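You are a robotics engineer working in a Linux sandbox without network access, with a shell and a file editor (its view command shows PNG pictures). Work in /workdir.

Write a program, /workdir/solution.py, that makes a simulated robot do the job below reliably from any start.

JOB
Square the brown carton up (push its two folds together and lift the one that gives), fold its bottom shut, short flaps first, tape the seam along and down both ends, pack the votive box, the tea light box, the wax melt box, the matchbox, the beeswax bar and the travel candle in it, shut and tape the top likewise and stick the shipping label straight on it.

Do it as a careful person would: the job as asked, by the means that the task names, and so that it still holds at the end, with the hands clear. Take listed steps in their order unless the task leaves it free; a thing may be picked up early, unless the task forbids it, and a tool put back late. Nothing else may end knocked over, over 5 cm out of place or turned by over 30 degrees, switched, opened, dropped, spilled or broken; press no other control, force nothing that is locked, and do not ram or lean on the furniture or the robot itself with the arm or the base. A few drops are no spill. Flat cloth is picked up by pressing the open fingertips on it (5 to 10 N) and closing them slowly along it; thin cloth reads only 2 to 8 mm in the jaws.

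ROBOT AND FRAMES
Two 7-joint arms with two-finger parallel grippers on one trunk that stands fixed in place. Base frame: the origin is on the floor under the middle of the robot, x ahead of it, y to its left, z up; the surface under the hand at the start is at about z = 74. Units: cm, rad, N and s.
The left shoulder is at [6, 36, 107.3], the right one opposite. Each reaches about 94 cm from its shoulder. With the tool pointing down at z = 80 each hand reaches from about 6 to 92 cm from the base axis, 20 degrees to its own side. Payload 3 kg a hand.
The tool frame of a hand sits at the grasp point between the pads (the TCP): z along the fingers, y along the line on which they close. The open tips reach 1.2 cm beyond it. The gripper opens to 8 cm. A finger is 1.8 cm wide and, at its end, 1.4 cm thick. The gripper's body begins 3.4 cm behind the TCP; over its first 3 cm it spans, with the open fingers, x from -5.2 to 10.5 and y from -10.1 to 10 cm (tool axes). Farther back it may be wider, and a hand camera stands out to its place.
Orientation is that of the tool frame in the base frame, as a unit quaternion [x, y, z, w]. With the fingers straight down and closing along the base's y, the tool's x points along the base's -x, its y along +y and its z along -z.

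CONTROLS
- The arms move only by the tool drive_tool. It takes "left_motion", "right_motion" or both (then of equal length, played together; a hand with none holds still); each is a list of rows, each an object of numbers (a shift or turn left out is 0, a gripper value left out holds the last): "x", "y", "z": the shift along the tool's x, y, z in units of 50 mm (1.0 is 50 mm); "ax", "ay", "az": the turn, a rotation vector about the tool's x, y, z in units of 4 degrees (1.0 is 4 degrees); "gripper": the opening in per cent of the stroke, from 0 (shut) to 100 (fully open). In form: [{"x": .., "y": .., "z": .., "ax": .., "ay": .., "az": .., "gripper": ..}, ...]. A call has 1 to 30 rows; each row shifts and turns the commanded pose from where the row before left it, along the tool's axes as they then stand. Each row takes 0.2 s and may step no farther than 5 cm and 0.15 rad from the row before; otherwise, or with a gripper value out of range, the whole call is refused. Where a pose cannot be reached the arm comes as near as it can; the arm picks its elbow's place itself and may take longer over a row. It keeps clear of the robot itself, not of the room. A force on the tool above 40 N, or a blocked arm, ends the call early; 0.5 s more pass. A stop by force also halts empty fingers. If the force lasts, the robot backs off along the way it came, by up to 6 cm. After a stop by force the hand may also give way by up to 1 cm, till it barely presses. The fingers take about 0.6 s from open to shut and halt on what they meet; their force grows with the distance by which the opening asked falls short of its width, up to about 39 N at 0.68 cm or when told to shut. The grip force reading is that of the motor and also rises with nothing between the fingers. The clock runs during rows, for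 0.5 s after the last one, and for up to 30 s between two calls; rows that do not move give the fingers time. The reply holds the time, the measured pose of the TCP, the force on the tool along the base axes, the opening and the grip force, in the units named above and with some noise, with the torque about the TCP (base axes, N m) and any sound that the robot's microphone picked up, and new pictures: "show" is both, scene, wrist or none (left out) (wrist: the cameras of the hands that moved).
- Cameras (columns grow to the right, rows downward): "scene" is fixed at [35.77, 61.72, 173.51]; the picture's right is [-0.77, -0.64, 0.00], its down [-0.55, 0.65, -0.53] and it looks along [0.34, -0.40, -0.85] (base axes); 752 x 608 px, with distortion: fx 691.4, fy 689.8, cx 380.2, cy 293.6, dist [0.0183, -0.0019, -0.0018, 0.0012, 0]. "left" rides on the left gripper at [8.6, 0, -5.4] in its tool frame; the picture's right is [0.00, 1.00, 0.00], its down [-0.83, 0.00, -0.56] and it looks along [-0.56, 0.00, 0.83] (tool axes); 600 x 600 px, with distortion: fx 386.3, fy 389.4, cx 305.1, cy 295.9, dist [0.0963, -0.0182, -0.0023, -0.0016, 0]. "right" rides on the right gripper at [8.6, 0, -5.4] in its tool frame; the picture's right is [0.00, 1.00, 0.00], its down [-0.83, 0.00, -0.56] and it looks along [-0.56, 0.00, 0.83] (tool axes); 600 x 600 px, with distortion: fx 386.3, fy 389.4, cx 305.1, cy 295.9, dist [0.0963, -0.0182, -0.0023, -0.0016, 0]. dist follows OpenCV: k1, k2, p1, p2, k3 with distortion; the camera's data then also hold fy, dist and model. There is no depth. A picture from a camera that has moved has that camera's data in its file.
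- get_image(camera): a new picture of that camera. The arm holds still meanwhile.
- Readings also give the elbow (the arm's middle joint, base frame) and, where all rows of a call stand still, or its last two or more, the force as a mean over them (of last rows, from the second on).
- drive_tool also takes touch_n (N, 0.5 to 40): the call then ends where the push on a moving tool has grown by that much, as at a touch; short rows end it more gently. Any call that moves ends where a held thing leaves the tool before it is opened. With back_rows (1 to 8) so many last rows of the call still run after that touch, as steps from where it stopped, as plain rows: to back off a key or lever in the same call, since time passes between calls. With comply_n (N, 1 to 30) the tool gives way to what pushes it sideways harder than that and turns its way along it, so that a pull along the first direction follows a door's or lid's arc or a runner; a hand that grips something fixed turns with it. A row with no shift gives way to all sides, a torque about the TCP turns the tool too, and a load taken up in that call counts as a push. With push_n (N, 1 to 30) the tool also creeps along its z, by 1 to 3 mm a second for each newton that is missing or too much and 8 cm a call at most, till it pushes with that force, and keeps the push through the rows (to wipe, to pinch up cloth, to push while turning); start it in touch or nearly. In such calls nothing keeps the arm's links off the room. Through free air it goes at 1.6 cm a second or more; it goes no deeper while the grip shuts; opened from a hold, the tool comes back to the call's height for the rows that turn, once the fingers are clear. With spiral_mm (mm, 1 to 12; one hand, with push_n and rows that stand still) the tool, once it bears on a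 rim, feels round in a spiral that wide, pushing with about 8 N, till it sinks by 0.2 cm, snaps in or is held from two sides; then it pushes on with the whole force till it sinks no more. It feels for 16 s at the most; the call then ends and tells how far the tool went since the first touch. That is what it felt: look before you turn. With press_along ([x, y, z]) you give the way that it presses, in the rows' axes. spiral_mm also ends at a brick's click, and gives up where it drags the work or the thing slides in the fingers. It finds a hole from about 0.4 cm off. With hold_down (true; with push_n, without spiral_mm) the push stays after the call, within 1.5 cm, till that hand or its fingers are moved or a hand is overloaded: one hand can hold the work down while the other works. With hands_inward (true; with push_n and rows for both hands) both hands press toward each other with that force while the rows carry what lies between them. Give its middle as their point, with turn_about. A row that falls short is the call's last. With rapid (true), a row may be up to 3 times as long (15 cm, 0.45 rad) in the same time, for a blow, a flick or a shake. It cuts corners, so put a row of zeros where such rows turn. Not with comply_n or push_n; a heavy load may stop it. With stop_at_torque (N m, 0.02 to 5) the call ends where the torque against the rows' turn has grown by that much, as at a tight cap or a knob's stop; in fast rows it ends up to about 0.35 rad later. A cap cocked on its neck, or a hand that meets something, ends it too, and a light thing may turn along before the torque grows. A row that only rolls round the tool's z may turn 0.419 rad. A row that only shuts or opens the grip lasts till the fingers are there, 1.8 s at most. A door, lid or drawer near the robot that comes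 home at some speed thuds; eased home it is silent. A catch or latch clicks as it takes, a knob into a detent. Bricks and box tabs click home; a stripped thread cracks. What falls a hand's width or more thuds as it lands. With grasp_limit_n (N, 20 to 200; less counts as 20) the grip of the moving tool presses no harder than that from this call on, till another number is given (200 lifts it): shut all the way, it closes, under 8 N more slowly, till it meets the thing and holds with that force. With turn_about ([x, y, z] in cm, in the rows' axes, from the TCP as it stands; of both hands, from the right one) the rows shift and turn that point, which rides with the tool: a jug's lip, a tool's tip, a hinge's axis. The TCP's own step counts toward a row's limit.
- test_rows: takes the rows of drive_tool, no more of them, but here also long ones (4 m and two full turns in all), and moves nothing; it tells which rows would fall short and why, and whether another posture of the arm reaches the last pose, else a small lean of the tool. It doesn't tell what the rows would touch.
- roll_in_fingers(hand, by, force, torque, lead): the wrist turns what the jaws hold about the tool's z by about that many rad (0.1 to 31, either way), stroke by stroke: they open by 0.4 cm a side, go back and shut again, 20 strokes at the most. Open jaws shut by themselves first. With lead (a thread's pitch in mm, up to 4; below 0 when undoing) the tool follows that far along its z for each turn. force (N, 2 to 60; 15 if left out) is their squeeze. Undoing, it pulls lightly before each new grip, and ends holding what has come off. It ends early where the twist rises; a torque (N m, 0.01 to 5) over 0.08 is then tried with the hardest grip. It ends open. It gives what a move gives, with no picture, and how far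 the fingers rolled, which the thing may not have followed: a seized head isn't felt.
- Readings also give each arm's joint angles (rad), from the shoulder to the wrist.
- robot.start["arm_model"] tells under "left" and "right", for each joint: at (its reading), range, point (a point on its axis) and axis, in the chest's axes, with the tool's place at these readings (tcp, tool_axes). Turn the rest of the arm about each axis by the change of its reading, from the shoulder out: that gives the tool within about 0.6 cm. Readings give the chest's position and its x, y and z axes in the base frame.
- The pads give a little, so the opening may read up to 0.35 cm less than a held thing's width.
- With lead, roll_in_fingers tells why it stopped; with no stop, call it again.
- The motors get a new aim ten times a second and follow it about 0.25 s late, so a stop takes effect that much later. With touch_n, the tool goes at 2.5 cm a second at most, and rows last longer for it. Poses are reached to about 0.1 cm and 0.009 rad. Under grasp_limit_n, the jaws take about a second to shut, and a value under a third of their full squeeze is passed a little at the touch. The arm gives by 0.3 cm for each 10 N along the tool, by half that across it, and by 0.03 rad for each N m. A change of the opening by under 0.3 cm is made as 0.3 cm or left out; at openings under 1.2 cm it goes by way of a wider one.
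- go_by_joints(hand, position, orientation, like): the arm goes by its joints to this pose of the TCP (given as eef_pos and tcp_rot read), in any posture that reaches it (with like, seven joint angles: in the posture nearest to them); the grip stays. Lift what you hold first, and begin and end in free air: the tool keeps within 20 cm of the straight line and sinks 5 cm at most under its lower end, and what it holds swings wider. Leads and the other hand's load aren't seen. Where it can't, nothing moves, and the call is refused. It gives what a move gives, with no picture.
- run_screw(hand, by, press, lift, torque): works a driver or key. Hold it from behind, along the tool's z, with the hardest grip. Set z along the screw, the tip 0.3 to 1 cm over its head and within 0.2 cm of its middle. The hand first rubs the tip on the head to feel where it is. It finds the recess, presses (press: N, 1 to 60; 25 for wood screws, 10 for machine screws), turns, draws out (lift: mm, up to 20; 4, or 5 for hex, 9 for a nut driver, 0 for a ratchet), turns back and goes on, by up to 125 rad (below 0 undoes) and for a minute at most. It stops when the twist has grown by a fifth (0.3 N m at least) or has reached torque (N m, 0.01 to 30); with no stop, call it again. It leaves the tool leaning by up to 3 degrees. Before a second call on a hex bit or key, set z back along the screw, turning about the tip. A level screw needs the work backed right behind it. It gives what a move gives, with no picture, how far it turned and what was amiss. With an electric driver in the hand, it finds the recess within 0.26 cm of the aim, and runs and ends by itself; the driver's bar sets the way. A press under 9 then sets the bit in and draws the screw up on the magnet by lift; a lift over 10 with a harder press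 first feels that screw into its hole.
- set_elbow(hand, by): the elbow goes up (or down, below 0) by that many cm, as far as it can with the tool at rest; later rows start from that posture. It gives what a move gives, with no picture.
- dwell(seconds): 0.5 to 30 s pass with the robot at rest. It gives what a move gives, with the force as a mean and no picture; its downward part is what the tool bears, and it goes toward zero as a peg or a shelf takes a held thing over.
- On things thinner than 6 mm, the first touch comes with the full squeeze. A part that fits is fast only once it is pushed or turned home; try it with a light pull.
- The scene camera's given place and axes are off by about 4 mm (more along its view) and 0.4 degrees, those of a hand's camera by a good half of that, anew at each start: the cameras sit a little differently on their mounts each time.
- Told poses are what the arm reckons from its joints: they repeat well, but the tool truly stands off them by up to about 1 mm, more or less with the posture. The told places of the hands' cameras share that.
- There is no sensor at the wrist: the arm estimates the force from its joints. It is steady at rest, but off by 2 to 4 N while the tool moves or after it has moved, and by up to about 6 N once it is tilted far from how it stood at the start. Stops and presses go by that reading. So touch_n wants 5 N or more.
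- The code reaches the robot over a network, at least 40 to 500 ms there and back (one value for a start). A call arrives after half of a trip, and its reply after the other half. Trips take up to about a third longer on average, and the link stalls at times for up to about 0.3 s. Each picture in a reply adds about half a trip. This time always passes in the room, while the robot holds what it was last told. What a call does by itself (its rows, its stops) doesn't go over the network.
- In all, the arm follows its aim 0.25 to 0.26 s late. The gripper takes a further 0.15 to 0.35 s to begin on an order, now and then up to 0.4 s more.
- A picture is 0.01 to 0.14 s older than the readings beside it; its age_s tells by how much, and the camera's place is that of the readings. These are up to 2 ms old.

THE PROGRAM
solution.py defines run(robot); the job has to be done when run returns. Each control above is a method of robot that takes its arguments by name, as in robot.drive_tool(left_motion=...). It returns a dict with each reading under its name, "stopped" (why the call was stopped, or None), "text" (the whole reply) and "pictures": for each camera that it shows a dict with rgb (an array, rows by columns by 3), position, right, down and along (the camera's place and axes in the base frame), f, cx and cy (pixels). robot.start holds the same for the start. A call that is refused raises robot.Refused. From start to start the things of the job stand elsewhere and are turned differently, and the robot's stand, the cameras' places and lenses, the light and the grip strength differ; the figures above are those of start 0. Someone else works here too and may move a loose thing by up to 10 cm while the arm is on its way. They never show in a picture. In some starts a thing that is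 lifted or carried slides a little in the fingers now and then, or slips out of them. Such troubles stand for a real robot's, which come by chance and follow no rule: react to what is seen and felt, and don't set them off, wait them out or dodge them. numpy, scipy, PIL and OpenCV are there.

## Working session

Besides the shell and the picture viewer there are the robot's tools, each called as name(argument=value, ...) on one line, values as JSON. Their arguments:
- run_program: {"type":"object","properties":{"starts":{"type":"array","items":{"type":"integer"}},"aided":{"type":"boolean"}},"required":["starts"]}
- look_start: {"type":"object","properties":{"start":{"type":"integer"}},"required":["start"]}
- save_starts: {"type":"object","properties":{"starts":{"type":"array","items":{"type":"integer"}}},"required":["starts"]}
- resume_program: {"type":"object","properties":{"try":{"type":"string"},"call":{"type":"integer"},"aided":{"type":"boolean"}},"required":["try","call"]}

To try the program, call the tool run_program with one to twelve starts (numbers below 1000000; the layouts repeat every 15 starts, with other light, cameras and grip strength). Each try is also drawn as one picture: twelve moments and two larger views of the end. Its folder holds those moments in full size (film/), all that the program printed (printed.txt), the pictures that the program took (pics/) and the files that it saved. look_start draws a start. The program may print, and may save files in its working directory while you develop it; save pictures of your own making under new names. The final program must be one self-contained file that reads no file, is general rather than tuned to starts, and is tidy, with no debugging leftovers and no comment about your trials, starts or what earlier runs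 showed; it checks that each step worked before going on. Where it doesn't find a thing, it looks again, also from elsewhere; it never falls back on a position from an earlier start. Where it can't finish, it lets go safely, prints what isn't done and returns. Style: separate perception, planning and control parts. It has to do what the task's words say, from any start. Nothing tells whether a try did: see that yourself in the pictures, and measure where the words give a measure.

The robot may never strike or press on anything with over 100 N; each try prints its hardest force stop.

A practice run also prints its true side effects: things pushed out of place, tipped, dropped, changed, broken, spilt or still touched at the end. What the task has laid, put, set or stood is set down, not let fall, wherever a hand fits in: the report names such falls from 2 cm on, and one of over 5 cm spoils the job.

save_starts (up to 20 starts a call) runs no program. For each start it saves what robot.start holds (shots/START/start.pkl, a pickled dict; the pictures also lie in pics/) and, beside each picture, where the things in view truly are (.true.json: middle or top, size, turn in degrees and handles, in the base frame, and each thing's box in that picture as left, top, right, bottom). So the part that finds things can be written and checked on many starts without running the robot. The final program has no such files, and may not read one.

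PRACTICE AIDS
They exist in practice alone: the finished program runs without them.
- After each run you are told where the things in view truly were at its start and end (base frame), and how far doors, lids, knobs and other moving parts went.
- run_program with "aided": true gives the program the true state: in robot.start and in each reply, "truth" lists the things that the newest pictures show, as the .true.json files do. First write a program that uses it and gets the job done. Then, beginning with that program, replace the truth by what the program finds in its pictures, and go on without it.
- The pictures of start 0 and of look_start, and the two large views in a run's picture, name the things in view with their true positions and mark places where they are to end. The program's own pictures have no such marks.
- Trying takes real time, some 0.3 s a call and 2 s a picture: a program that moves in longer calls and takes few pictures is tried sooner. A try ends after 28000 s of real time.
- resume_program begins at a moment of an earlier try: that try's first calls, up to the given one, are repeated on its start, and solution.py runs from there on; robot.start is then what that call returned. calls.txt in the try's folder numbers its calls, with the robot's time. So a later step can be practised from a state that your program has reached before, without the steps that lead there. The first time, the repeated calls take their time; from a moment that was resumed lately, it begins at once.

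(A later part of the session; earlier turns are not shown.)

```bash
cd /workdir/dev; cat c_plan.py
```

```text
from a_core import *  #D


# ======================================================================================================================
# Planning: reach, clearance, and the poses of the hands in each step
# ======================================================================================================================

PARK = {LEFT: Pose([44, 46, 110], DOWN, 8), RIGHT: Pose([44, -36, 110], DOWN, 8)}


def spare_reach(hand, pose):
    """How much farther the arm could stretch at this pose."""
    along = pose.R[:, 2]
    wrist = pose.p - 21.0 * along - SHOULDER[hand]
    return 71.2 - math.hypot(np.linalg.norm(np.cross(wrist, along)) - 8.8, wrist @ along)


def forearm_end(hand, pose):
    along, wrist = pose.R[:, 2], pose.at(0, 0, -21)
    return wrist + 8.8 * unit(np.cross(along, np.cross(SHOULDER[hand] - wrist, along)))


def wrist_bend(hand, pose):
    """About how far the fingers point up from the line of the forearm, which they can by 27."""
    line, along = forearm_end(hand, pose) - SHOULDER[hand], pose.R[:, 2]
    length = np.linalg.norm(line)
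    forearm = math.acos(min((39.3 ** 2 + length ** 2 - 32.7 ** 2) / (2 * 39.3 * length), 1)) - math.asin(line[2] / length)
    return 12 + math.degrees(forearm - math.atan2(-along[2], along[:2] @ unit(line[:2])))


def lean(R):
    """Split a tool frame into the swing of its fingers from straight down (a rotation vector) and the camera's heading."""
    axis = np.cross(-Z, R[:, 2])
    swing = axis * math.atan2(np.linalg.norm(axis), -R[2, 2]) / max(np.linalg.norm(axis), 1e-9)
    return swing, bearing(Rotation.from_rotvec(-swing).apply(R[:, 0]))


def wrist_roll(hand, pose):
    """About how far the last joint stands from the middle of its range, which ends at 164 either way."""
    return wrap(lean(pose.R)[1] - bearing(pose.p - SHOULDER[hand]) - 135 * SIDE[hand])


def plain_posture(hand, pose):
    """Rough joint angles for the pose with the elbow up."""
    turn, roll = bearing(pose.p - SHOULDER[hand]), wrist_roll(hand, pose)
    return [-SIDE[hand] * turn, 0, 0, 126, 0, 57, SIDE[hand] * roll - 45]


def swing_over(hand, start, goal):
    """Waypoints from one pose to another that turn the hand the way its last joint allows."""
    (swing0, camera0), (swing1, _) = lean(start.R), lean(goal.R)
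    turn = (wrist_roll(hand, goal) + bearing(goal.p - SHOULDER[hand])
            - wrist_roll(hand, start) - bearing(start.p - SHOULDER[hand]))
    count = int(max(abs(turn), math.degrees(np.linalg.norm(swing1 - swing0))) / 22.4) + 1
    return [Pose(start.p + (goal.p - start.p) * share,
                 Rotation.from_rotvec(swing0 + (swing1 - swing0) * share).as_matrix() @ tool_axes(-Z, heading(camera0 + turn * share)),
                 goal.jaw) for share in np.arange(1, count + 1) / count]


def eye_pose(eye, target):
    """The open hand with its camera at `eye` and the target a little off the picture's middle, clear of the fingers."""
    sight = unit(np.subtract(target, eye))
    ahead = heading(bearing(sight))
    return Pose.placing([8.6, 0, -5.4], eye, rot(np.cross(Z, ahead), 24) @ tool_axes(sight, -ahead), 8)


def gap(points, others):
    return float(cKDTree(points).query(others)[0].min(initial=99))


def hand_gap(pose, jaw, points):
    """The least distance from the hand's parts to any of the points."""
    boxes, local = hand_boxes(jaw), pose.local(points)
    local = local[np.linalg.norm(local, axis=1) < 20]
    beyond = np.maximum(boxes[:, :1] - local, local - boxes[:, 1:])
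    return float((np.linalg.norm(np.maximum(beyond, 0), axis=2) + np.minimum(beyond.max(axis=2), 0)).min(initial=99))


def wrist_gap(hand, pose, points):
    """The least distance from the wrist and the forearm to any of the points."""
    wrist, inner = pose.at(0, 0, -21), forearm_end(hand, pose)
    back = unit(SHOULDER[hand] - inner)
    return min(float(np.linalg.norm(points - centre, axis=1).min(initial=99)) - radius
               for centre, radius in ((pose.at(0, 0, -14), 5), (wrist, 6), (inner, 7.5), (inner + 10 * back, 6), (inner + 20 * back, 5)))


def fold_fingers(carton, lane):
    """Both shut hands outside the folds of the nearly flat carton, `lane` along the tube from its middle."""
    axis, across, low = carton.axis, carton.across, TABLE + TIP + 0.1
    left, right = carton.hinge + lane * axis + (LONG + 1.7) * across, carton.fold(carton.skew) + lane * axis - 1.7 * across
    return {LEFT: Pose([*left[:2], low], tool_axes(-Z, across), 0),
            RIGHT: Pose([*right[:2], max(low + 0.05, right[2] - 0.4)], tool_axes(-Z, -across), 0)}


def plan_lane(carton, obstacles):
    """Where along the folds the fingers have most room: (merit, room, lane)."""
    choices = []
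    for lane in np.arange(-3, 3.1, 1.0):
        room = min(min(hand_gap(pose, 0, obstacles), spare_reach(hand, pose), 1.2) for hand, pose in fold_fingers(carton, lane).items())
        choices.append((room - abs(lane) / 15, room, lane))
    return max(choices)


def plan_drag(carton, obstacles):
    """The shift of the flat carton that leaves room for the fingers at both folds."""
    tree, body, choices = cKDTree(obstacles), cloud(carton.parts()), []
    present = tree.query(body)[0].min()
    for by in (left * Y - back * X for back in range(0, 13, 2) for left in range(-4, 5)):
        if carton.hinge[0] + by[0] > 60 or not by[0]:
            free = min(tree.query(body + share * by, distance_upper_bound=2)[0].min() for share in (0.5, 1))
            choices.append((plan_lane(carton.shifted(by), obstacles)[0] + min(free - min(present, 1), 0) - np.linalg.norm(by) / 40, by))
    return max(choices, key=lambda choice: choice[0])[1]


def brace_pose(carton):
    """The left fingers against the left fold, the hand leaning away from the wall that rises there."""
    corner = carton.hinge + (LONG - 0.4 + 0.5 * ramp(carton.skew, 45, 85)) * carton.across + 0.7 * Z
    return Pose.placing([-0.9, 0, TIP], corner, rot(carton.axis, -28) @ tool_axes(-Z, carton.across), 0)


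def hook_pose(carton, skew, sink=0.0):
    """The right hand over the raised fold: one fingertip on the back wall, the other outside the right wall."""
    across, tilt, half = carton.across, 20, 2.0
    fingers, closing = sin(tilt) * across - cos(tilt) * Z, cos(tilt) * across + sin(tilt) * Z
    inner, outer, fold = TIP * fingers + half * closing, TIP * fingers - half * closing, carton.fold(skew)
    height = fold[2] + CARD - sink - inner[2]
    drop = fold[2] - (height + outer[2])
    by_tip = (drop * cos(skew) - CARD) / sin(skew)
    by_pad = (drop + CARD / 2) * sin(tilt) / cos(tilt) - CARD * sin(skew)
    return Pose(fold * [1, 1, 0] + (min(by_tip, by_pad) - outer @ across) * across + height * Z, tool_axes(fingers, -carton.axis), 2 * half)


def brace_room(carton, lane, obstacles):
    brace = brace_pose(carton).shifted(lane * carton.axis)
    return min(hand_gap(brace.shifted(out * carton.across), 0, obstacles) for out in (0, 2))


def plan_creasing_lane(carton, obstacles):
    """Where along the tube the one hand has room to brace it, and the other can reach over."""
    def merit(lane):
        reach = spare_reach(RIGHT, hook_pose(carton, 137).shifted(lane * carton.axis))
        return min(brace_room(carton, lane, obstacles), 0.8) + min(reach, 0.8) - abs(lane) / 10

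    return max((-3, -2, -1, 0, 1, 2, 3), key=merit)


def plan_opening_shift(carton, lane, obstacles):
    """Where to slide the half-open carton, so that the right arm can take its fold all the way over."""
    choices = []
    for back in range(0, 11):
        for right in range(2, 15):
            by = -back * X - right * carton.across
            moved = carton.shifted(by, 35)
            room = min(gap(cloud(moved.parts() + moved.shifted(0, 137).parts()), obstacles), brace_room(moved, lane, obstacles))
            reach = spare_reach(RIGHT, hook_pose(moved, 137))
            if moved.hinge[0] > 60 or not back:
                choices.append((3 * min(room, 1.5) + min(reach, 4) - abs(moved.middle[0] - 67) / 8 - abs(moved.hinge[1] + 5) / 10, by))
    return max(choices, key=lambda choice: choice[0])[1]


def gun_grasp(gun, grip=GUN_GRASP):
    return Pose(gun.at(*ROLLER), gun.R) * grip


def gun_frame(roller, travel, slope):
    """The gun with its roller at a point, the handle leading and `slope` degrees above level."""
    u, v = -cos(slope) * travel - sin(slope) * Z, -sin(slope) * travel + cos(slope) * Z
    return Pose(roller, np.column_stack([u, v, np.cross(u, v)]))


def held_gun(hand, grip):
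    return [(hand * grip.inverse()).carry(part - ROLLER) for part in GUN_PARTS]


def carried_low(hand, grip):
    """The hand at the height where the gun in it passes just over the goods, and its body over the feeder."""
    gun, body = np.vstack(held_gun(hand, grip)), hand.carry(box(*hand_boxes(0)[0]))
    return hand.shifted(max(TABLE + 4.5 - gun[:, 2].min(), LABEL_LEVEL + 2 - body[:, 2].min()) * Z)


def gun_turn(flat, raised, grip):
    """Low waypoints over the gun's place that turn the hand from `flat` to the orientation `raised`, with no swing to the right."""
    def right_end(hand):
        return np.vstack(held_gun(hand, grip))[:, 1].min()

    way, drawn_in = [], (flat.p[0] - 73) * X
    for share in np.linspace(0, 1, 10):
        camera = unit(flat.R[:, 0] + share * (raised[:, 0] - flat.R[:, 0]))
        fingers = flat.R[:, 2] + min(1.5 * share, 1) * (raised[:, 2] - flat.R[:, 2])
        hand = Pose(flat.p - min(2 * share, 1) * drawn_in, tool_axes(fingers - camera * (camera @ fingers), camera))
        way.append(carried_low(hand.shifted(max(right_end(flat) - right_end(hand), 0) * Y), grip))
    return way


def beside(top, hand):
    """The hand moved sideways till the gun in it is clear of the carton's right wall."""
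    return hand.shifted(min(-15 - top.local(hand.p)[1], 0) * top.R[:, 1])


def gun_cloud(gun):
    return cloud([gun.carry(part) for part in GUN_PARTS])


def carrying_grip(gun, place, obstacles):
    """The grip that lifts a stray gun by its handle and lays it at its place, with its merit."""
    grips = [Pose(GUN_GRASP.p, rot(Y, tilt) @ rot(Z, turn) @ DOWN, 6) for tilt in (0, -12, 12, -24) for turn in (0, 180)]
    ends = [(pose, np.vstack([obstacles, gun_cloud(pose)])) for pose in (gun, place)]
    merits = [min(judge_grip(gun_grasp(pose, grip), around, RIGHT) for pose, around in ends) for grip in grips]
    return max(merits), grips[np.argmax(np.minimum(merits, min(max(merits), 0.7)))]


def towed(gun, spots):
    """The gun's poses while its roller is drawn along the table through the spots, and its weight trails behind."""
    poses, weight = [gun], -2 * X
    for spot in spots:
        start = poses[-1].at(*ROLLER)
        for roller in np.linspace(start, [*spot, GUN_LEVEL], int(np.linalg.norm(spot - start[:2]) / 2) + 2)[1:]:
            poses.append(Pose.placing(ROLLER, roller, rot(Z, bearing(roller - poses[-1].at(*weight)) - bearing(ROLLER - weight))))
    return poses


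def plan_tow(gun, place, obstacles):
    """The hand's way that tows a stray gun by its roller to where its handle can be taken."""
    tree, outline, (x, y, _) = cKDTree(obstacles), cloud(GUN_PARTS)[::5], gun.at(*ROLLER)
    present, choices = min(tree.query(gun.carry(outline))[0].min(), 1), []
    for right in range(0, 21, 5):
        for end in ((x, y) for x in (58, 65, 72) for y in range(-12, -38, -5)):
            poses = towed(gun, np.array([(x, y - right), end]))
            free = min(tree.query(pose.carry(outline), distance_upper_bound=2)[0].min() for pose in poses[::2])
            if free > present - 0.3:
                choices.append((min(carrying_grip(poses[-1], place, obstacles)[0], 1) + min(free, 2) / 4 - len(poses) / 50, poses))
    pinches = [Pose([0, 0, 2.6], rot(Z, turn) @ rot(Y, tilt) @ DOWN, 5.5) for tilt in (0, -15, 15, -30, 30) for turn in (-30, 150, 0, 180, -60, 120)]
    for _, poses in sorted(choices, key=lambda choice: -choice[0]):
        for pinch in pinches:
            way = [gun_grasp(pose, pinch) for pose in poses]
            rolls = [wrist_roll(RIGHT, pose) for pose in way]
            if np.abs(np.diff(rolls)).max() < 90 and all(judge_grip(pose, obstacles, RIGHT) > 0.2 for pose in way[::2]):
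                return way
    raise Failed("the tape gun lies out of reach")


def plan_station(gun, obstacles):
    """Where the carton is to stand: within reach of both arms, clear of the goods and of the hand that takes the gun."""
    def merit(spot):
        walls, flared = (cloud(StandingCarton(True, *spot, 0, 90, 0, flap, 0, flap).parts()) for flap in (0, -100))
        reach = spare_reach(RIGHT, gun_frame([spot[0] + LONG / 2 + 4, spot[1], TABLE + 5], -X, 87) * GUN_GRASP)
        return (min(gap(walls, obstacles), hand_gap(gun_grasp(gun), 6, walls), 4) + min(gap(flared, obstacles), 5) / 3
                + min(reach, 1.5) - abs(spot[0] - 63) / 4 - abs(spot[1] - 9) / 8)

    return Pose.level(*max(((x, y) for x in (61, 62, 63) for y in range(4, 15)), key=merit), TABLE, 0)


def on_flap(crease, inward, R, angle, reach):
    """The pose whose shut fingertips touch the outer face of a flap, `reach` from its crease."""
    along, normal = cos(angle) * Z + sin(angle) * inward, sin(angle) * Z - cos(angle) * inward
    bulge = np.abs(normal @ R[:, :2]) @ [0.9, 1.4]
    return Pose.placing([0, 0, TIP], crease + reach * along + (CARD + bulge) * normal, R, 0)


# The goods go into two stacks in the lane that the short flaps leave free, in this order. For each: its place across
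# the carton, its height over the floor, the lean of the hand, and how far off the good's middle the hand grips.
SLOTS = {TEA: (-0.8, 0.0, 25, 2.0), VOTIVE: (3.7, 0.0, 28, 0.0), CANDLE: (-4.2, 3.4, -5, 0.0),
         WAX: (3.2, 4.2, 18, 0.0), MATCHES: (-4.0, 7.1, 0, 0.0), BEESWAX: (3.3, 7.0, 10, 0.0)}


def slot_pose(carton, name):
    return carton.floor * Pose.level(0, *SLOTS[name][:2], 90)


def grip_on(name, tilt, offset=0.0, turn=0.0, roll=0.0):
    """The hand in the frame of a good, opened a little wider: leaning back from its camera by `tilt`, sideways by `roll`."""
    length, width, height = SIZE[name]
    skew = 0 if name == CANDLE else wrap(turn, 90)
    jaw = ((width if abs(wrap(turn, 180)) < 45 else length) + 1.8 * abs(sin(skew))) / cos(skew) + 2.0 + 2 * abs(sin(roll))
    level = max(height - (0.3 if name == TEA and offset > 0 else 0.7), TIP * cos(tilt) + 0.9 * abs(sin(tilt)) + (jaw / 2 + 1.4) * abs(sin(roll)) + 0.25)
    return Pose([*(offset * heading(turn - skew))[:2], level], rot(Z, turn) @ rot(X, roll) @ rot(Y, -tilt) @ tool_axes(-Z, X), jaw)


def judge_grip(pose, obstacles, hand=LEFT):
    """Above zero where the hand can take this grip; the larger, the more room it has."""
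    reach = spare_reach(hand, pose) - 0.6
    limits = min(max(reach, reach / 2), (156 - abs(wrist_roll(hand, pose))) / 20, 9.2 - pose.jaw, 1.0)
    if limits < -0.6:
        return limits
    lowest = pose.carry(np.vstack([box(*corners) for corners in hand_boxes(0)[:3]]))[:, 2].min()
    return min(limits, (28 - wrist_bend(hand, pose)) / 5, lowest - TABLE - 0.3, wrist_gap(hand, pose, obstacles) - 1,
               *(hand_gap(pose.backed(back), min(pose.jaw, 8), obstacles) - 0.3 for back in (0, 2.5, 5, 8)))


def packing_grip(name, good, obstacles):
    """The grip that takes the good just as it is to be set in the carton, with its merit."""
    grips = [grip_on(name, *SLOTS[name][2:], turn) for turn in range(0, 360, {CANDLE: 15, VOTIVE: 90}.get(name, 180))]
    merit, _, best = max((judge_grip(good * grip, obstacles), -abs(wrist_roll(LEFT, good * grip) + 30), k) for k, grip in enumerate(grips))
    return merit, grips[best]


def fetching_grip(name, good, obstacles):
    """The plainest grip that takes the good at all, with its merit."""
    choices, best = [], (-999, -9, None)
    for turn in range(0, 360, 15 if name == CANDLE else 90):
        end = -0.8 if name == CANDLE else 1.1 - SIZE[name][0 if turn % 180 == 0 else 1] / 2
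        for skew in [0] if name == CANDLE else [0, -12, 12, -24, 24]:
            shapes = [(tilt, offset, roll, 0) for tilt in (0, -10, -20, -27, 10, 20, 30, 40, 50) for offset in (0, end / 2, end) for roll in (0, -6, 6, -12, 12)]
            shapes += [(tilt, end - beyond, 0, beyond) for tilt in (40, 45, 50) for beyond in (0.4, 0.8, 1.2, 1.6)]
            choices += [(abs(tilt) / 60 + abs(skew) / 20 + abs(offset) / 5 + abs(roll) / 16 + 2 * beyond ** 2, tilt, offset, turn + skew, roll)
                        for tilt, offset, roll, beyond in shapes]
    for cost, *shape in sorted(choices):
        if 1 - cost < best[0]:
            break
        grip = grip_on(name, *shape)
        merit = judge_grip(good * grip, obstacles)
        best = max(best, (min(merit, 0.3) * 8 - 2.4 + merit - cost, merit, grip), key=lambda choice: choice[0])
    return best[1:]


def goods_cloud(goods, but=None):
    return cloud([pose.carry(good_shape(name)) for name, pose in goods.items() if name != but])


def packed_after(name, goods):
    return {other: pose for other, pose in goods.items() if list(SLOTS).index(other) > list(SLOTS).index(name)}


def awkward_goods(goods, fixed):
    """Those that cannot be taken for packing when their turn comes."""
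    return [name for name in SLOTS if name in goods
            and packing_grip(name, goods[name], np.vstack([fixed, goods_cloud(packed_after(name, goods))]))[0] < 0.3]


def hidden_goods(goods, fixed):
    """Those that cannot even be fetched when their turn comes."""
    return [name for name in awkward_goods(goods, fixed)
            if fetching_grip(name, goods[name], np.vstack([fixed, goods_cloud(packed_after(name, goods))]))[0] < 0.6]


def plan_staging(name, goods, grip, fixed, table_end):
    """A free place on the table where a good can be set down from this grip and be taken up again for packing."""
    obstacles = np.vstack([fixed, goods_cloud(goods, name)])
    left_by_then = np.vstack([fixed, goods_cloud(packed_after(name, goods))])
    tree, roll = cKDTree(obstacles[:, :2]), wrist_roll(LEFT, goods[name] * grip)
    clearance = {(x, y): tree.query((x, y))[0] for x in np.arange(58, 82, 1.5) for y in np.arange(min(table_end - 6, 68), 26, -1.5)}
    spots = sorted((spot for spot in clearance if clearance[spot] > SIZE[name][1] / 2 + 1.2),
                   key=lambda spot: abs(spot[0] - 66) / 12 + abs(spot[1] - 48) / 20 - min(clearance[spot], 8))
    allowed = set(awkward_goods(goods, fixed)) - {name}

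    def free_places(room, count):
        for spot in spots[:count]:
            places = [Pose.level(*spot, TABLE, goods[name].yaw + turn) for turn in range(0, 360, 20)]
            for place in sorted(places, key=lambda place: abs(wrist_roll(LEFT, place * grip) - roll)):
                if tree.query(goods_cloud({name: place})[:, :2])[0].min() > 1.2 and judge_grip(place * grip, obstacles) > min(room, 9.1 - grip.jaw):
                    yield place

    for room, count, hindered in ((0.6, 40, allowed), (0.1, 150, allowed), (0.1, 300, set(goods))):
        for place in free_places(room, count):
            if packing_grip(name, place, left_by_then)[0] > room + 0.3 and set(awkward_goods({**goods, name: place}, fixed)) <= hindered:
                return place
    return next(free_places(0.3, 300), None) if name in hidden_goods(goods, fixed) else None


def plan_fetch(awkward, goods, present, reserved, table_end):
    """Which good to move, by which grip and where to: an awkward one, or else a neighbour that is in its way."""
    def grip_for(name, without=None):
        return fetching_grip(name, goods[name], np.vstack([present, goods_cloud({n: goods[n] for n in goods if n != without}, name)]))

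    choices = [(name, *grip_for(name)) for name in awkward]
    name, merit, _ = max(choices, key=lambda choice: choice[1])
    if merit < 0.3:
        neighbours = [n for n in goods if n not in awkward and np.linalg.norm(goods[n].p - goods[name].p) < 15]
        choices += [(n, *grip_for(n)) for n in neighbours if grip_for(name, n)[0] > merit + 0.2]
    for name, merit, grip in sorted(choices, key=lambda choice: -choice[1]):
        place = merit > -0.5 and plan_staging(name, goods, grip, np.vstack([present, reserved]), table_end)
        if place:
            return name, grip, place
    return None


# The right hand points nearly level for the label, which it can only with the forearm rolled over: elbow out, or in.
LABEL_POSTURES = [-60, 60, 55, 120, -135, 30, 0], [68, 62, -62, 120, 135, 35, -170]
LABEL_PLACE = Pose.level(0, -3.5, 0, 0)


def label_axes(forward, pitch):
    return tool_axes(cos(pitch) * forward - sin(pitch) * Z, np.cross(forward, Z))


def label_pinch(label):
    """The hand on the label's free end, which it bends up as it shuts."""
    R = label_axes(label.R[:, 0], 40)
    return Pose(label.at(2.85 - LABEL_LENGTH / 2, 0, 0.3) - 1.85 * R[:, 2], R, 4.8)


def laying_pose(place, slope):
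    """The hand that holds the label's near end up at a slope, while its far end touches its place."""
    e1, length = place.R[:, 0], 10.35 - 0.6 * ramp(slope, 35, 14) ** 2
    return Pose(place.at(LABEL_LENGTH / 2 + 0.3, 0, 0) + length * (sin(slope) * Z - cos(slope) * e1), label_axes(e1, 50 + 8 * ramp(slope, 35, 18)))
```

```bash
cd /workdir/dev; sed -n 1,330p d_control.py
```

```text
from c_plan import *  #D
from b_see import reported_pose  #D
from dbg2 import *  #D


# ======================================================================================================================
# Control: pose-level moves on top of the robot's controls, and the skills that are made of them
# ======================================================================================================================

class Arms:
    """Both hands. `aim` is the pose that each was last told, from which the next rows start."""

    def __init__(self, robot):
        self.robot, self.reply, self.sounds = robot, robot.start, []
        self.aim = {hand: self.pose(hand) for hand in HANDS}

    def call(self, control, **arguments):
        """Call a control of the robot and note what the microphone picked up."""
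        try:
            reply = getattr(self.robot, control)(**arguments)
        except self.robot.Refused as why:
            raise Stopped(f"{control} was refused: {why}") from why
        finally:  #D
            count(control)  #D
        for line in reply["text"].splitlines():
            if line.startswith("heard:"):
                self.sounds += line[len("heard:"):].replace(",", " ").split()
        return reply

    def pose(self, hand):
        return reported_pose(self.reply, hand)

    def force(self, hand):
        return np.array(self.reply[hand + "_force"], float)

    def torque(self, hand):
        return np.array(self.reply[hand + "_torque"], float)

    def jaw(self, hand):
        return self.reply[hand + "_gripper_width"]

    def heard(self):
        """The sounds since this was last asked."""
        sounds, self.sounds = self.sounds, []
        return sounds

    def picture(self, hand):
        """A new picture, together with the latest readings."""
        return {**self.reply, **self.call("get_image", camera=hand)}

    def forget_aim(self, hand):
        self.aim[hand] = self.pose(hand)

    def _rows(self, hand, poses):
        rows, last = [], self.aim[hand]
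        for pose in poses:
            shift = last.local(pose.p) / 5
            spin = Rotation.from_matrix(last.R.T @ pose.R).as_rotvec() / math.radians(4)
            row = dict(zip(("x", "y", "z", "ax", "ay", "az"), map(float, np.r_[shift, spin])))
            if pose.jaw is not None:
                row["gripper"] = float(np.clip(pose.jaw * 12.5, 0, 100))
            rows.append(row)
            last = pose
        return rows

    def _fill(self, ways, step, turn):
        """Subdivide the hands' waypoints alike, so that no row is longer than asked."""
        filled, last = {hand: [] for hand in ways}, dict(self.aim)
        for k in range(max(map(len, ways.values()))):
            goal = {hand: way[min(k, len(way) - 1)] for hand, way in ways.items()}
            rows = max(math.ceil(max(np.linalg.norm(goal[h].p - last[h].p) / step,
                                     turn_between(last[h].R, goal[h].R) / turn, 1) - 1e-6) for h in ways)
            for hand in ways:
                filled[hand] += [between(last[hand], goal[hand], (i + 1) / rows) for i in range(rows)]
            last = goal
        return filled

    def follow(self, ways, step=4.0, turn=7.5, **options):
        """Drive each hand through its waypoints; gives why that ended early, or None."""
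        ways = self._fill(ways, step, turn)
        for first in range(0, max(map(len, ways.values())), 30):
            part = {hand: way[first:first + 30] for hand, way in ways.items()}
            self.reply = self.call("drive_tool", **{h + "_motion": self._rows(h, w) for h, w in part.items()}, **options)
            why = self.reply["stopped"] or next((line for line in self.reply["text"].splitlines() if "out of reach" in line), None)
            for hand, way in part.items():
                self.aim[hand] = self.pose(hand) if why or "push_n" in options else way[-1].opened(None)
            if why:
                note(self, why)  #D
                return why
        return None

    def drive(self, ways, **options):
        """As follow, where an early end is a failure."""
        why = self.follow(ways, **options)
        if why:
            raise Stopped(why)

    def move(self, hand, *poses, **options):
        self.drive({hand: list(poses)}, **options)

    def shift(self, hand, by, **options):
        self.move(hand, self.aim[hand].shifted(by), **options)

    def press(self, hand, poses, force, toward, **options):
        """Follow the poses while pushing in a base-frame direction."""
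        along = [float(v) for v in self.aim[hand].R.T @ unit(toward)]
        self.move(hand, *poses, push_n=force, press_along=along, **options)

    def travel(self, ways, **options):
        """A move through free air that ends exactly at its goals."""
        self.drive(ways, **options)
        for hand in ways:
            self.forget_aim(hand)
        off = {hand: way[-1:] for hand, way in ways.items() if way[-1].apart(self.aim[hand]) > 0.2}
        if off:
            self.drive(off)
        for hand, way in ways.items():
            if way[-1].apart(self.pose(hand)) > 1:
                self.forget_aim(hand)
                raise Stopped(f"the {hand} hand does not reach {np.round(way[-1].p)}")

    def swing(self, ways, **options):
        """As travel, with the wrists turning toward the first waypoints the way that they can."""
        self.travel({hand: swing_over(hand, self.aim[hand], way[0]) + way[1:] for hand, way in ways.items()}, **options)

    def reaches(self, hand, poses):
        """Whether the arm could go through these poses from its present posture."""
        return "fall short" not in self.call("test_rows", **{hand + "_motion": self._rows(hand, poses)})["text"]

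    def _go_by_joints(self, hand, pose, posture):
        try:
            self.reply = self.call("go_by_joints", hand=hand, position=pose.p.tolist(),
                                   orientation=Rotation.from_matrix(pose.R).as_quat().tolist(), like=np.radians(posture).tolist())
        except Stopped as why:
            note(self, why)  #D
            return self.swing({hand: [pose]})
        self.forget_aim(hand)
        if self.reply["stopped"]:
            raise Stopped(self.reply["stopped"])

    def jump(self, hand, pose, posture=None):
        """Take the empty hand through high, free air to a pose, and the arm to a posture: a plain one if none is given.

        A twisted arm swings wide as it unwinds, so it does that on its own side.
        """
        if posture is None and np.degrees(np.abs(self.reply[hand + "_joint angles"]))[[2, 4]].max() > 75:
            say("~", end="")  #D
            self.follow({hand: [Pose(PARK[hand].p, self.aim[hand].R)]})
            self._go_by_joints(hand, PARK[hand], plain_posture(hand, PARK[hand]))
        self._go_by_joints(hand, pose, posture or plain_posture(hand, pose))
        if pose.jaw is not None and abs(self.jaw(hand) - pose.jaw) > 0.5:
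            self.set_jaw(hand, pose.jaw)

    def set_jaw(self, hand, width, **options):
        self.follow({hand: [self.aim[hand].opened(width)]}, **options)

    def rise(self, height, hands=HANDS):
        """Lift the hands that are below that height, and draw them in a little if they are stretched out."""
        ways = {}
        for hand in hands:
            if self.aim[hand].p[2] < height - 1:
                goal = self.aim[hand].at_height(height)
                ways[hand] = [goal.shifted(max(0, 3 - spare_reach(hand, goal)) * unit(SHOULDER[hand] - goal.p))]
        why = ways and self.follow(ways)
        if why and self.reply["stopped"]:
            raise Stopped(why)


def drag_flat_carton(arms, carton, by):
    """Slide the flat carton under the open fingertips of the left hand."""
    pose = Pose(carton.middle * [1, 1, 0] + (TABLE + 1.3 + TIP) * Z, tool_axes(-Z, -carton.axis), 8)
    arms.swing({LEFT: [pose.shifted(15 * Z), pose.shifted(0.5 * Z)]})
    arms.press(LEFT, [arms.aim[LEFT]] * 8, 14, -Z)
    arms.press(LEFT, [arms.aim[LEFT].shifted(by)], 14, -Z, step=0.5)
    arms.shift(LEFT, 3 * Z, step=1)


def open_folds(arms, carton, fingers, by):
    """Push the folds together, lift the right one, slide the carton `by`, and take its walls up to square."""
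    axis, across = carton.axis, carton.across

    def raise_fold(start, end, force):
        way = [arms.aim[RIGHT].shifted(carton.fold(skew) - carton.fold(start)) for skew in sweep(start, end, 2)]
        arms.press(RIGHT, way, force, across)
        if (arms.aim[RIGHT].p - way[-1].p) @ across > 3.5:
            raise Failed("the fold slipped off the fingers")

    def at_fold(skew):
        lane = (fingers[RIGHT].p - carton.hinge) @ axis
        return Pose(carton.fold(skew) + by + lane * axis - across + (0.6 - ramp(skew, 50, 80)) * Z, fingers[RIGHT].R)

    outside = {hand: pose.shifted(0.35 * SIDE[hand] * across) for hand, pose in fingers.items()}
    arms.travel({hand: [pose.shifted(2 * Z)] for hand, pose in outside.items()})
    arms.drive({hand: [pose] for hand, pose in outside.items()}, step=0.4)
    arms.drive({LEFT: [fingers[LEFT].shifted(-0.3 * across)], RIGHT: [fingers[RIGHT].shifted(1.3 * across)]}, step=0.5)
    skew = carton.skew
    if skew < 6:
        arms.press(RIGHT, [arms.aim[RIGHT]] * 12, 29, across)
        arms.press(RIGHT, [arms.aim[RIGHT].shifted(2 * Z)], 29, across, step=0.15)
        skew = 8.5
    raise_fold(skew, max(skew + 2, 22), 16)
    raise_fold(max(skew + 2, 22), 46, 9)
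    arms.shift(LEFT, 0.3 * Z, step=0.2)
    arms.drive({hand: [arms.aim[hand].shifted(by)] for hand in HANDS}, step=1)
    upright = arms.aim[LEFT]
    arms.move(LEFT, *[upright.turned(axis, -tilt, upright.at(-0.9, 0, TIP)).shifted(max(0, 1.8 * sin(tilt) - 0.25) * Z - 1.2 * sin(tilt) * across)
                      for tilt in sweep(0, 28, 4)])
    arms.move(RIGHT, *map(at_fold, sweep(50, 92, 2)))
    arms.move(RIGHT, *map(at_fold, sweep(92, 46, 3)))
    arms.drive({LEFT: [arms.aim[LEFT].shifted(2 * across + 6 * Z)], RIGHT: [arms.aim[RIGHT].shifted(6 * Z - 3 * across)]}, step=2)


def set_creases(arms, carton, lane, confirm):
    """Take the raised fold far over to the left, so that the walls spring back to square."""
    across, brace = carton.across, brace_pose(carton).shifted(lane * carton.axis)
    carton = carton.shifted(lane * carton.axis - 0.2 * across)

    def arc(start, end, sink):
        return [hook_pose(carton, skew, sink) for skew in sweep(start, end, 2.5)]

    def pressed(start, end, force):
        off = arms.aim[RIGHT].p - hook_pose(carton, start).p
        arms.press(RIGHT, [pose.shifted(off) for pose in arc(start, end, 0)], force, -Z)

    hook = hook_pose(carton, carton.skew, 0.4)
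    arms.swing({LEFT: [brace.shifted(22 * Z + 3 * across), brace.shifted(8 * Z + 2 * across)],
                RIGHT: [hook.shifted(14 * Z - 3 * across), hook.shifted(8 * Z - 3 * across)]})
    confirm()
    arms.drive({LEFT: [brace.shifted(0.3 * Z + 1.5 * across)], RIGHT: [hook.shifted(2 * Z - 1.8 * across)]}, step=2)
    arms.move(LEFT, brace, step=0.4)
    arms.move(RIGHT, hook.shifted(-1.8 * across), hook.shifted(-0.3 * across), step=0.5)
    arms.move(RIGHT, *arc(carton.skew, max(carton.skew + 2, 60), 0.1), *arc(max(carton.skew + 2, 60), 78, 0.1))
    arms.press(RIGHT, [arms.aim[RIGHT]] * 6, 22, -Z)
    arms.shift(LEFT, 2.0 * across + 0.3 * Z, step=0.5)
    pressed(78, 94, 22)
    summit = arms.aim[RIGHT].p[2] + SHORT * (1 - sin(94))
    arms.move(LEFT, *[arms.aim[LEFT].shifted(by) for by in (2 * across + 6 * Z, 12 * across + 14 * Z, 24 * across + 26 * Z - 6 * X)])
    # Unbraced, the carton may slide under the push; how far the fold has sunk tells how far it has really gone over.
    for _ in range(5):
        pressed(94, 100, 22)
        sunk = summit - arms.aim[RIGHT].p[2]
        say(f"sunk{sunk:.2f}")  #D
        if sunk > 0.3:
            break
    else:
        raise Failed("the carton slides instead of folding over")
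    skew = min(90 + math.degrees(math.acos(1 - sunk / SHORT)), 118)
    say(f"slid{(arms.aim[RIGHT].p - hook_pose(carton, skew).p) @ across:.1f},{(arms.aim[RIGHT].p - hook_pose(carton, skew).p)[2]:.1f}")  #D
    carton = carton.shifted((arms.aim[RIGHT].p - hook_pose(carton, skew).p) @ across * across)
    arms.move(RIGHT, *arc(skew, 120, 0.1), *arc(120, 137, 0))
    arms.move(RIGHT, *arc(137, 110, 0), *arc(110, 95, -0.2))
    arms.shift(RIGHT, Z - 2 * across, step=0.4)
    arms.shift(RIGHT, 5 * Z)


def stand_up(arms, carton, station, confirm):
    """Pinch the upper bottom flap of the lying tube, let the tube hang from it, and stand it on its top flaps."""
    axis, across, e1, e2 = carton.axis, carton.across, station.R[:, 0], station.R[:, 1]
    crease = carton.fold(carton.skew) + LONG / 2 * across + CARD / 2 * Z - DEPTH / 2 * axis
    pinch = Pose(crease - (FLAP - 1.8) * axis, tool_axes(axis, -across), 5)
    arms.swing({RIGHT: [pinch.shifted(14 * Z - 9 * axis), pinch.shifted(-6 * axis)]})
    confirm()
    arms.move(RIGHT, pinch, step=1.5)
    arms.set_jaw(RIGHT, 0)
    arms.shift(RIGHT, 16 * Z, step=2)
    crease = station.at(-SHORT / 2 * cos(carton.skew), -SHORT / 2, FLAP + DEPTH)
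    stood = Pose(crease + (FLAP - 1.8) * Z - CARD / 2 * e2, tool_axes(-Z, -e1))
    hanging = stood.turned(e1, 3, crease)
    arms.move(RIGHT, Pose(arms.aim[RIGHT].p, tool_axes(-Z, -across)), hanging.shifted(7.5 * Z), step=2, turn=6)
    arms.move(RIGHT, hanging.shifted(0.1 * Z), stood, step=0.8, turn=3)
    arms.set_jaw(RIGHT, 4)
    arms.shift(RIGHT, 8 * Z)


def fold_short_flaps(arms, carton, confirm):
    """Bend both short flaps far in, so that they stay nearly shut."""
    rim, (e1, e2, _) = carton.rim, carton.rim.R.T
    first = {LEFT: carton.flaps[FAR_FLAP] - 18, RIGHT: carton.flaps[NEAR_FLAP] - 18}

    def touch(hand, angle):
        end, tilt, yaw = (1, 14 * ramp(angle, 20, 90) - 2, 35) if hand == LEFT else (-1, 38, 30)
        R = rot(e2, end * tilt) @ tool_axes(-Z, end * (cos(yaw) * e2 + sin(yaw) * e1))
        return on_flap(rim.at(end * LONG / 2, -end * 0.8, -0.4), -end * e1, R, max(angle, first[hand]), 5.4 - ramp(angle, 10, 70))

    ready, start = {hand: touch(hand, first[hand]) for hand in HANDS}, min(first.values())
    aside = {LEFT: 18 * e2 - 3 * e1, RIGHT: -18 * e2}
    arms.swing({hand: [pose.shifted(8 * Z + aside[hand]), pose.shifted(6 * Z)] for hand, pose in ready.items()})
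    confirm()
    arms.drive({hand: [pose] for hand, pose in ready.items()}, step=2)
    arms.drive({hand: [touch(hand, angle) for angle in (*sweep(start, 135, 5), *sweep(135, 55, 6))] for hand in HANDS})
    arms.drive({LEFT: [arms.aim[LEFT].shifted(12 * Z - 2 * e1)], RIGHT: [arms.aim[RIGHT].shifted(12 * Z - 12 * e1)]})


def shut_long_flaps(arms, carton, confirm):
    """Shut the long flaps and leave the left hand holding both down.

    They would jam on the corners of the short flaps, so the left hand keeps those flat till the right flap is over them.
    """
    rim, (e1, e2, _) = carton.rim, carton.rim.R.T
    left, right = carton.flaps[[LEFT_FLAP, RIGHT_FLAP]]
    hold = Pose.placing([0, 0, TIP], rim.at(0, 3.6, -0.3), rot(e1, -4) @ tool_axes(-Z, e2), 8)
    pinch = Pose(rim.at(-LONG / 2 + 0.7, -SHORT / 2 - CARD / 2, 6), tool_axes(e1, Z))

    def rolled(angle):
        return pinch.turned(e1, -angle, rim.at(0, -SHORT / 2, 0))

    def straddle(angle, reach=4.2):
        out = -(reach if angle > 0 else FLAP) * sin(angle)
        touch = rim.at(-2, SHORT / 2 + CARD * cos(angle) + out, reach * cos(angle) + CARD * sin(angle))
        return Pose.placing([0, 0, TIP], touch - 4 * e2, rot(e2, 18) @ tool_axes(-Z, -e1), 8)

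    first = rolled(right).opened(4.5)
    arms.swing({LEFT: [hold.shifted(15 * Z)], RIGHT: [first.shifted(-9 * e1 + 10 * Z - 6 * e2), first.shifted(-7 * e1 + 3 * Z)]})
    confirm()
    if max(left, right) < 22:
        arms.move(LEFT, hold.shifted(4 * Z), hold, step=1.5)
    arms.move(RIGHT, first.shifted(-5 * e1), first, step=2)
    arms.set_jaw(RIGHT, 0)
    arms.move(RIGHT, *map(rolled, sweep(right, 50, 5)))
    ready = straddle(left).shifted(1.8 * e2)
    arms.move(LEFT, hold.shifted(12 * Z), ready.shifted(8 * Z))
    arms.move(RIGHT, *map(rolled, sweep(50, 73, 5)))
    arms.move(LEFT, ready, step=2)
    arms.move(LEFT, *map(straddle, sweep(left - 5, 72, 5)))
    arms.set_jaw(RIGHT, 1.6)
    arms.shift(RIGHT, -6 * e1, step=1.5)
    arms.move(LEFT, *map(straddle, (78, 85, 90)))
    level = Pose(arms.aim[RIGHT].p - 12 * e2 + 4 * Z, pinch.R)
    arms.move(RIGHT, level, Pose(level.p + 4 * e1 - 12 * e2 + 6 * Z, rot(e2, -40) @ tool_axes(-Z, -e2)))
    leaning = arms.aim[LEFT]
```

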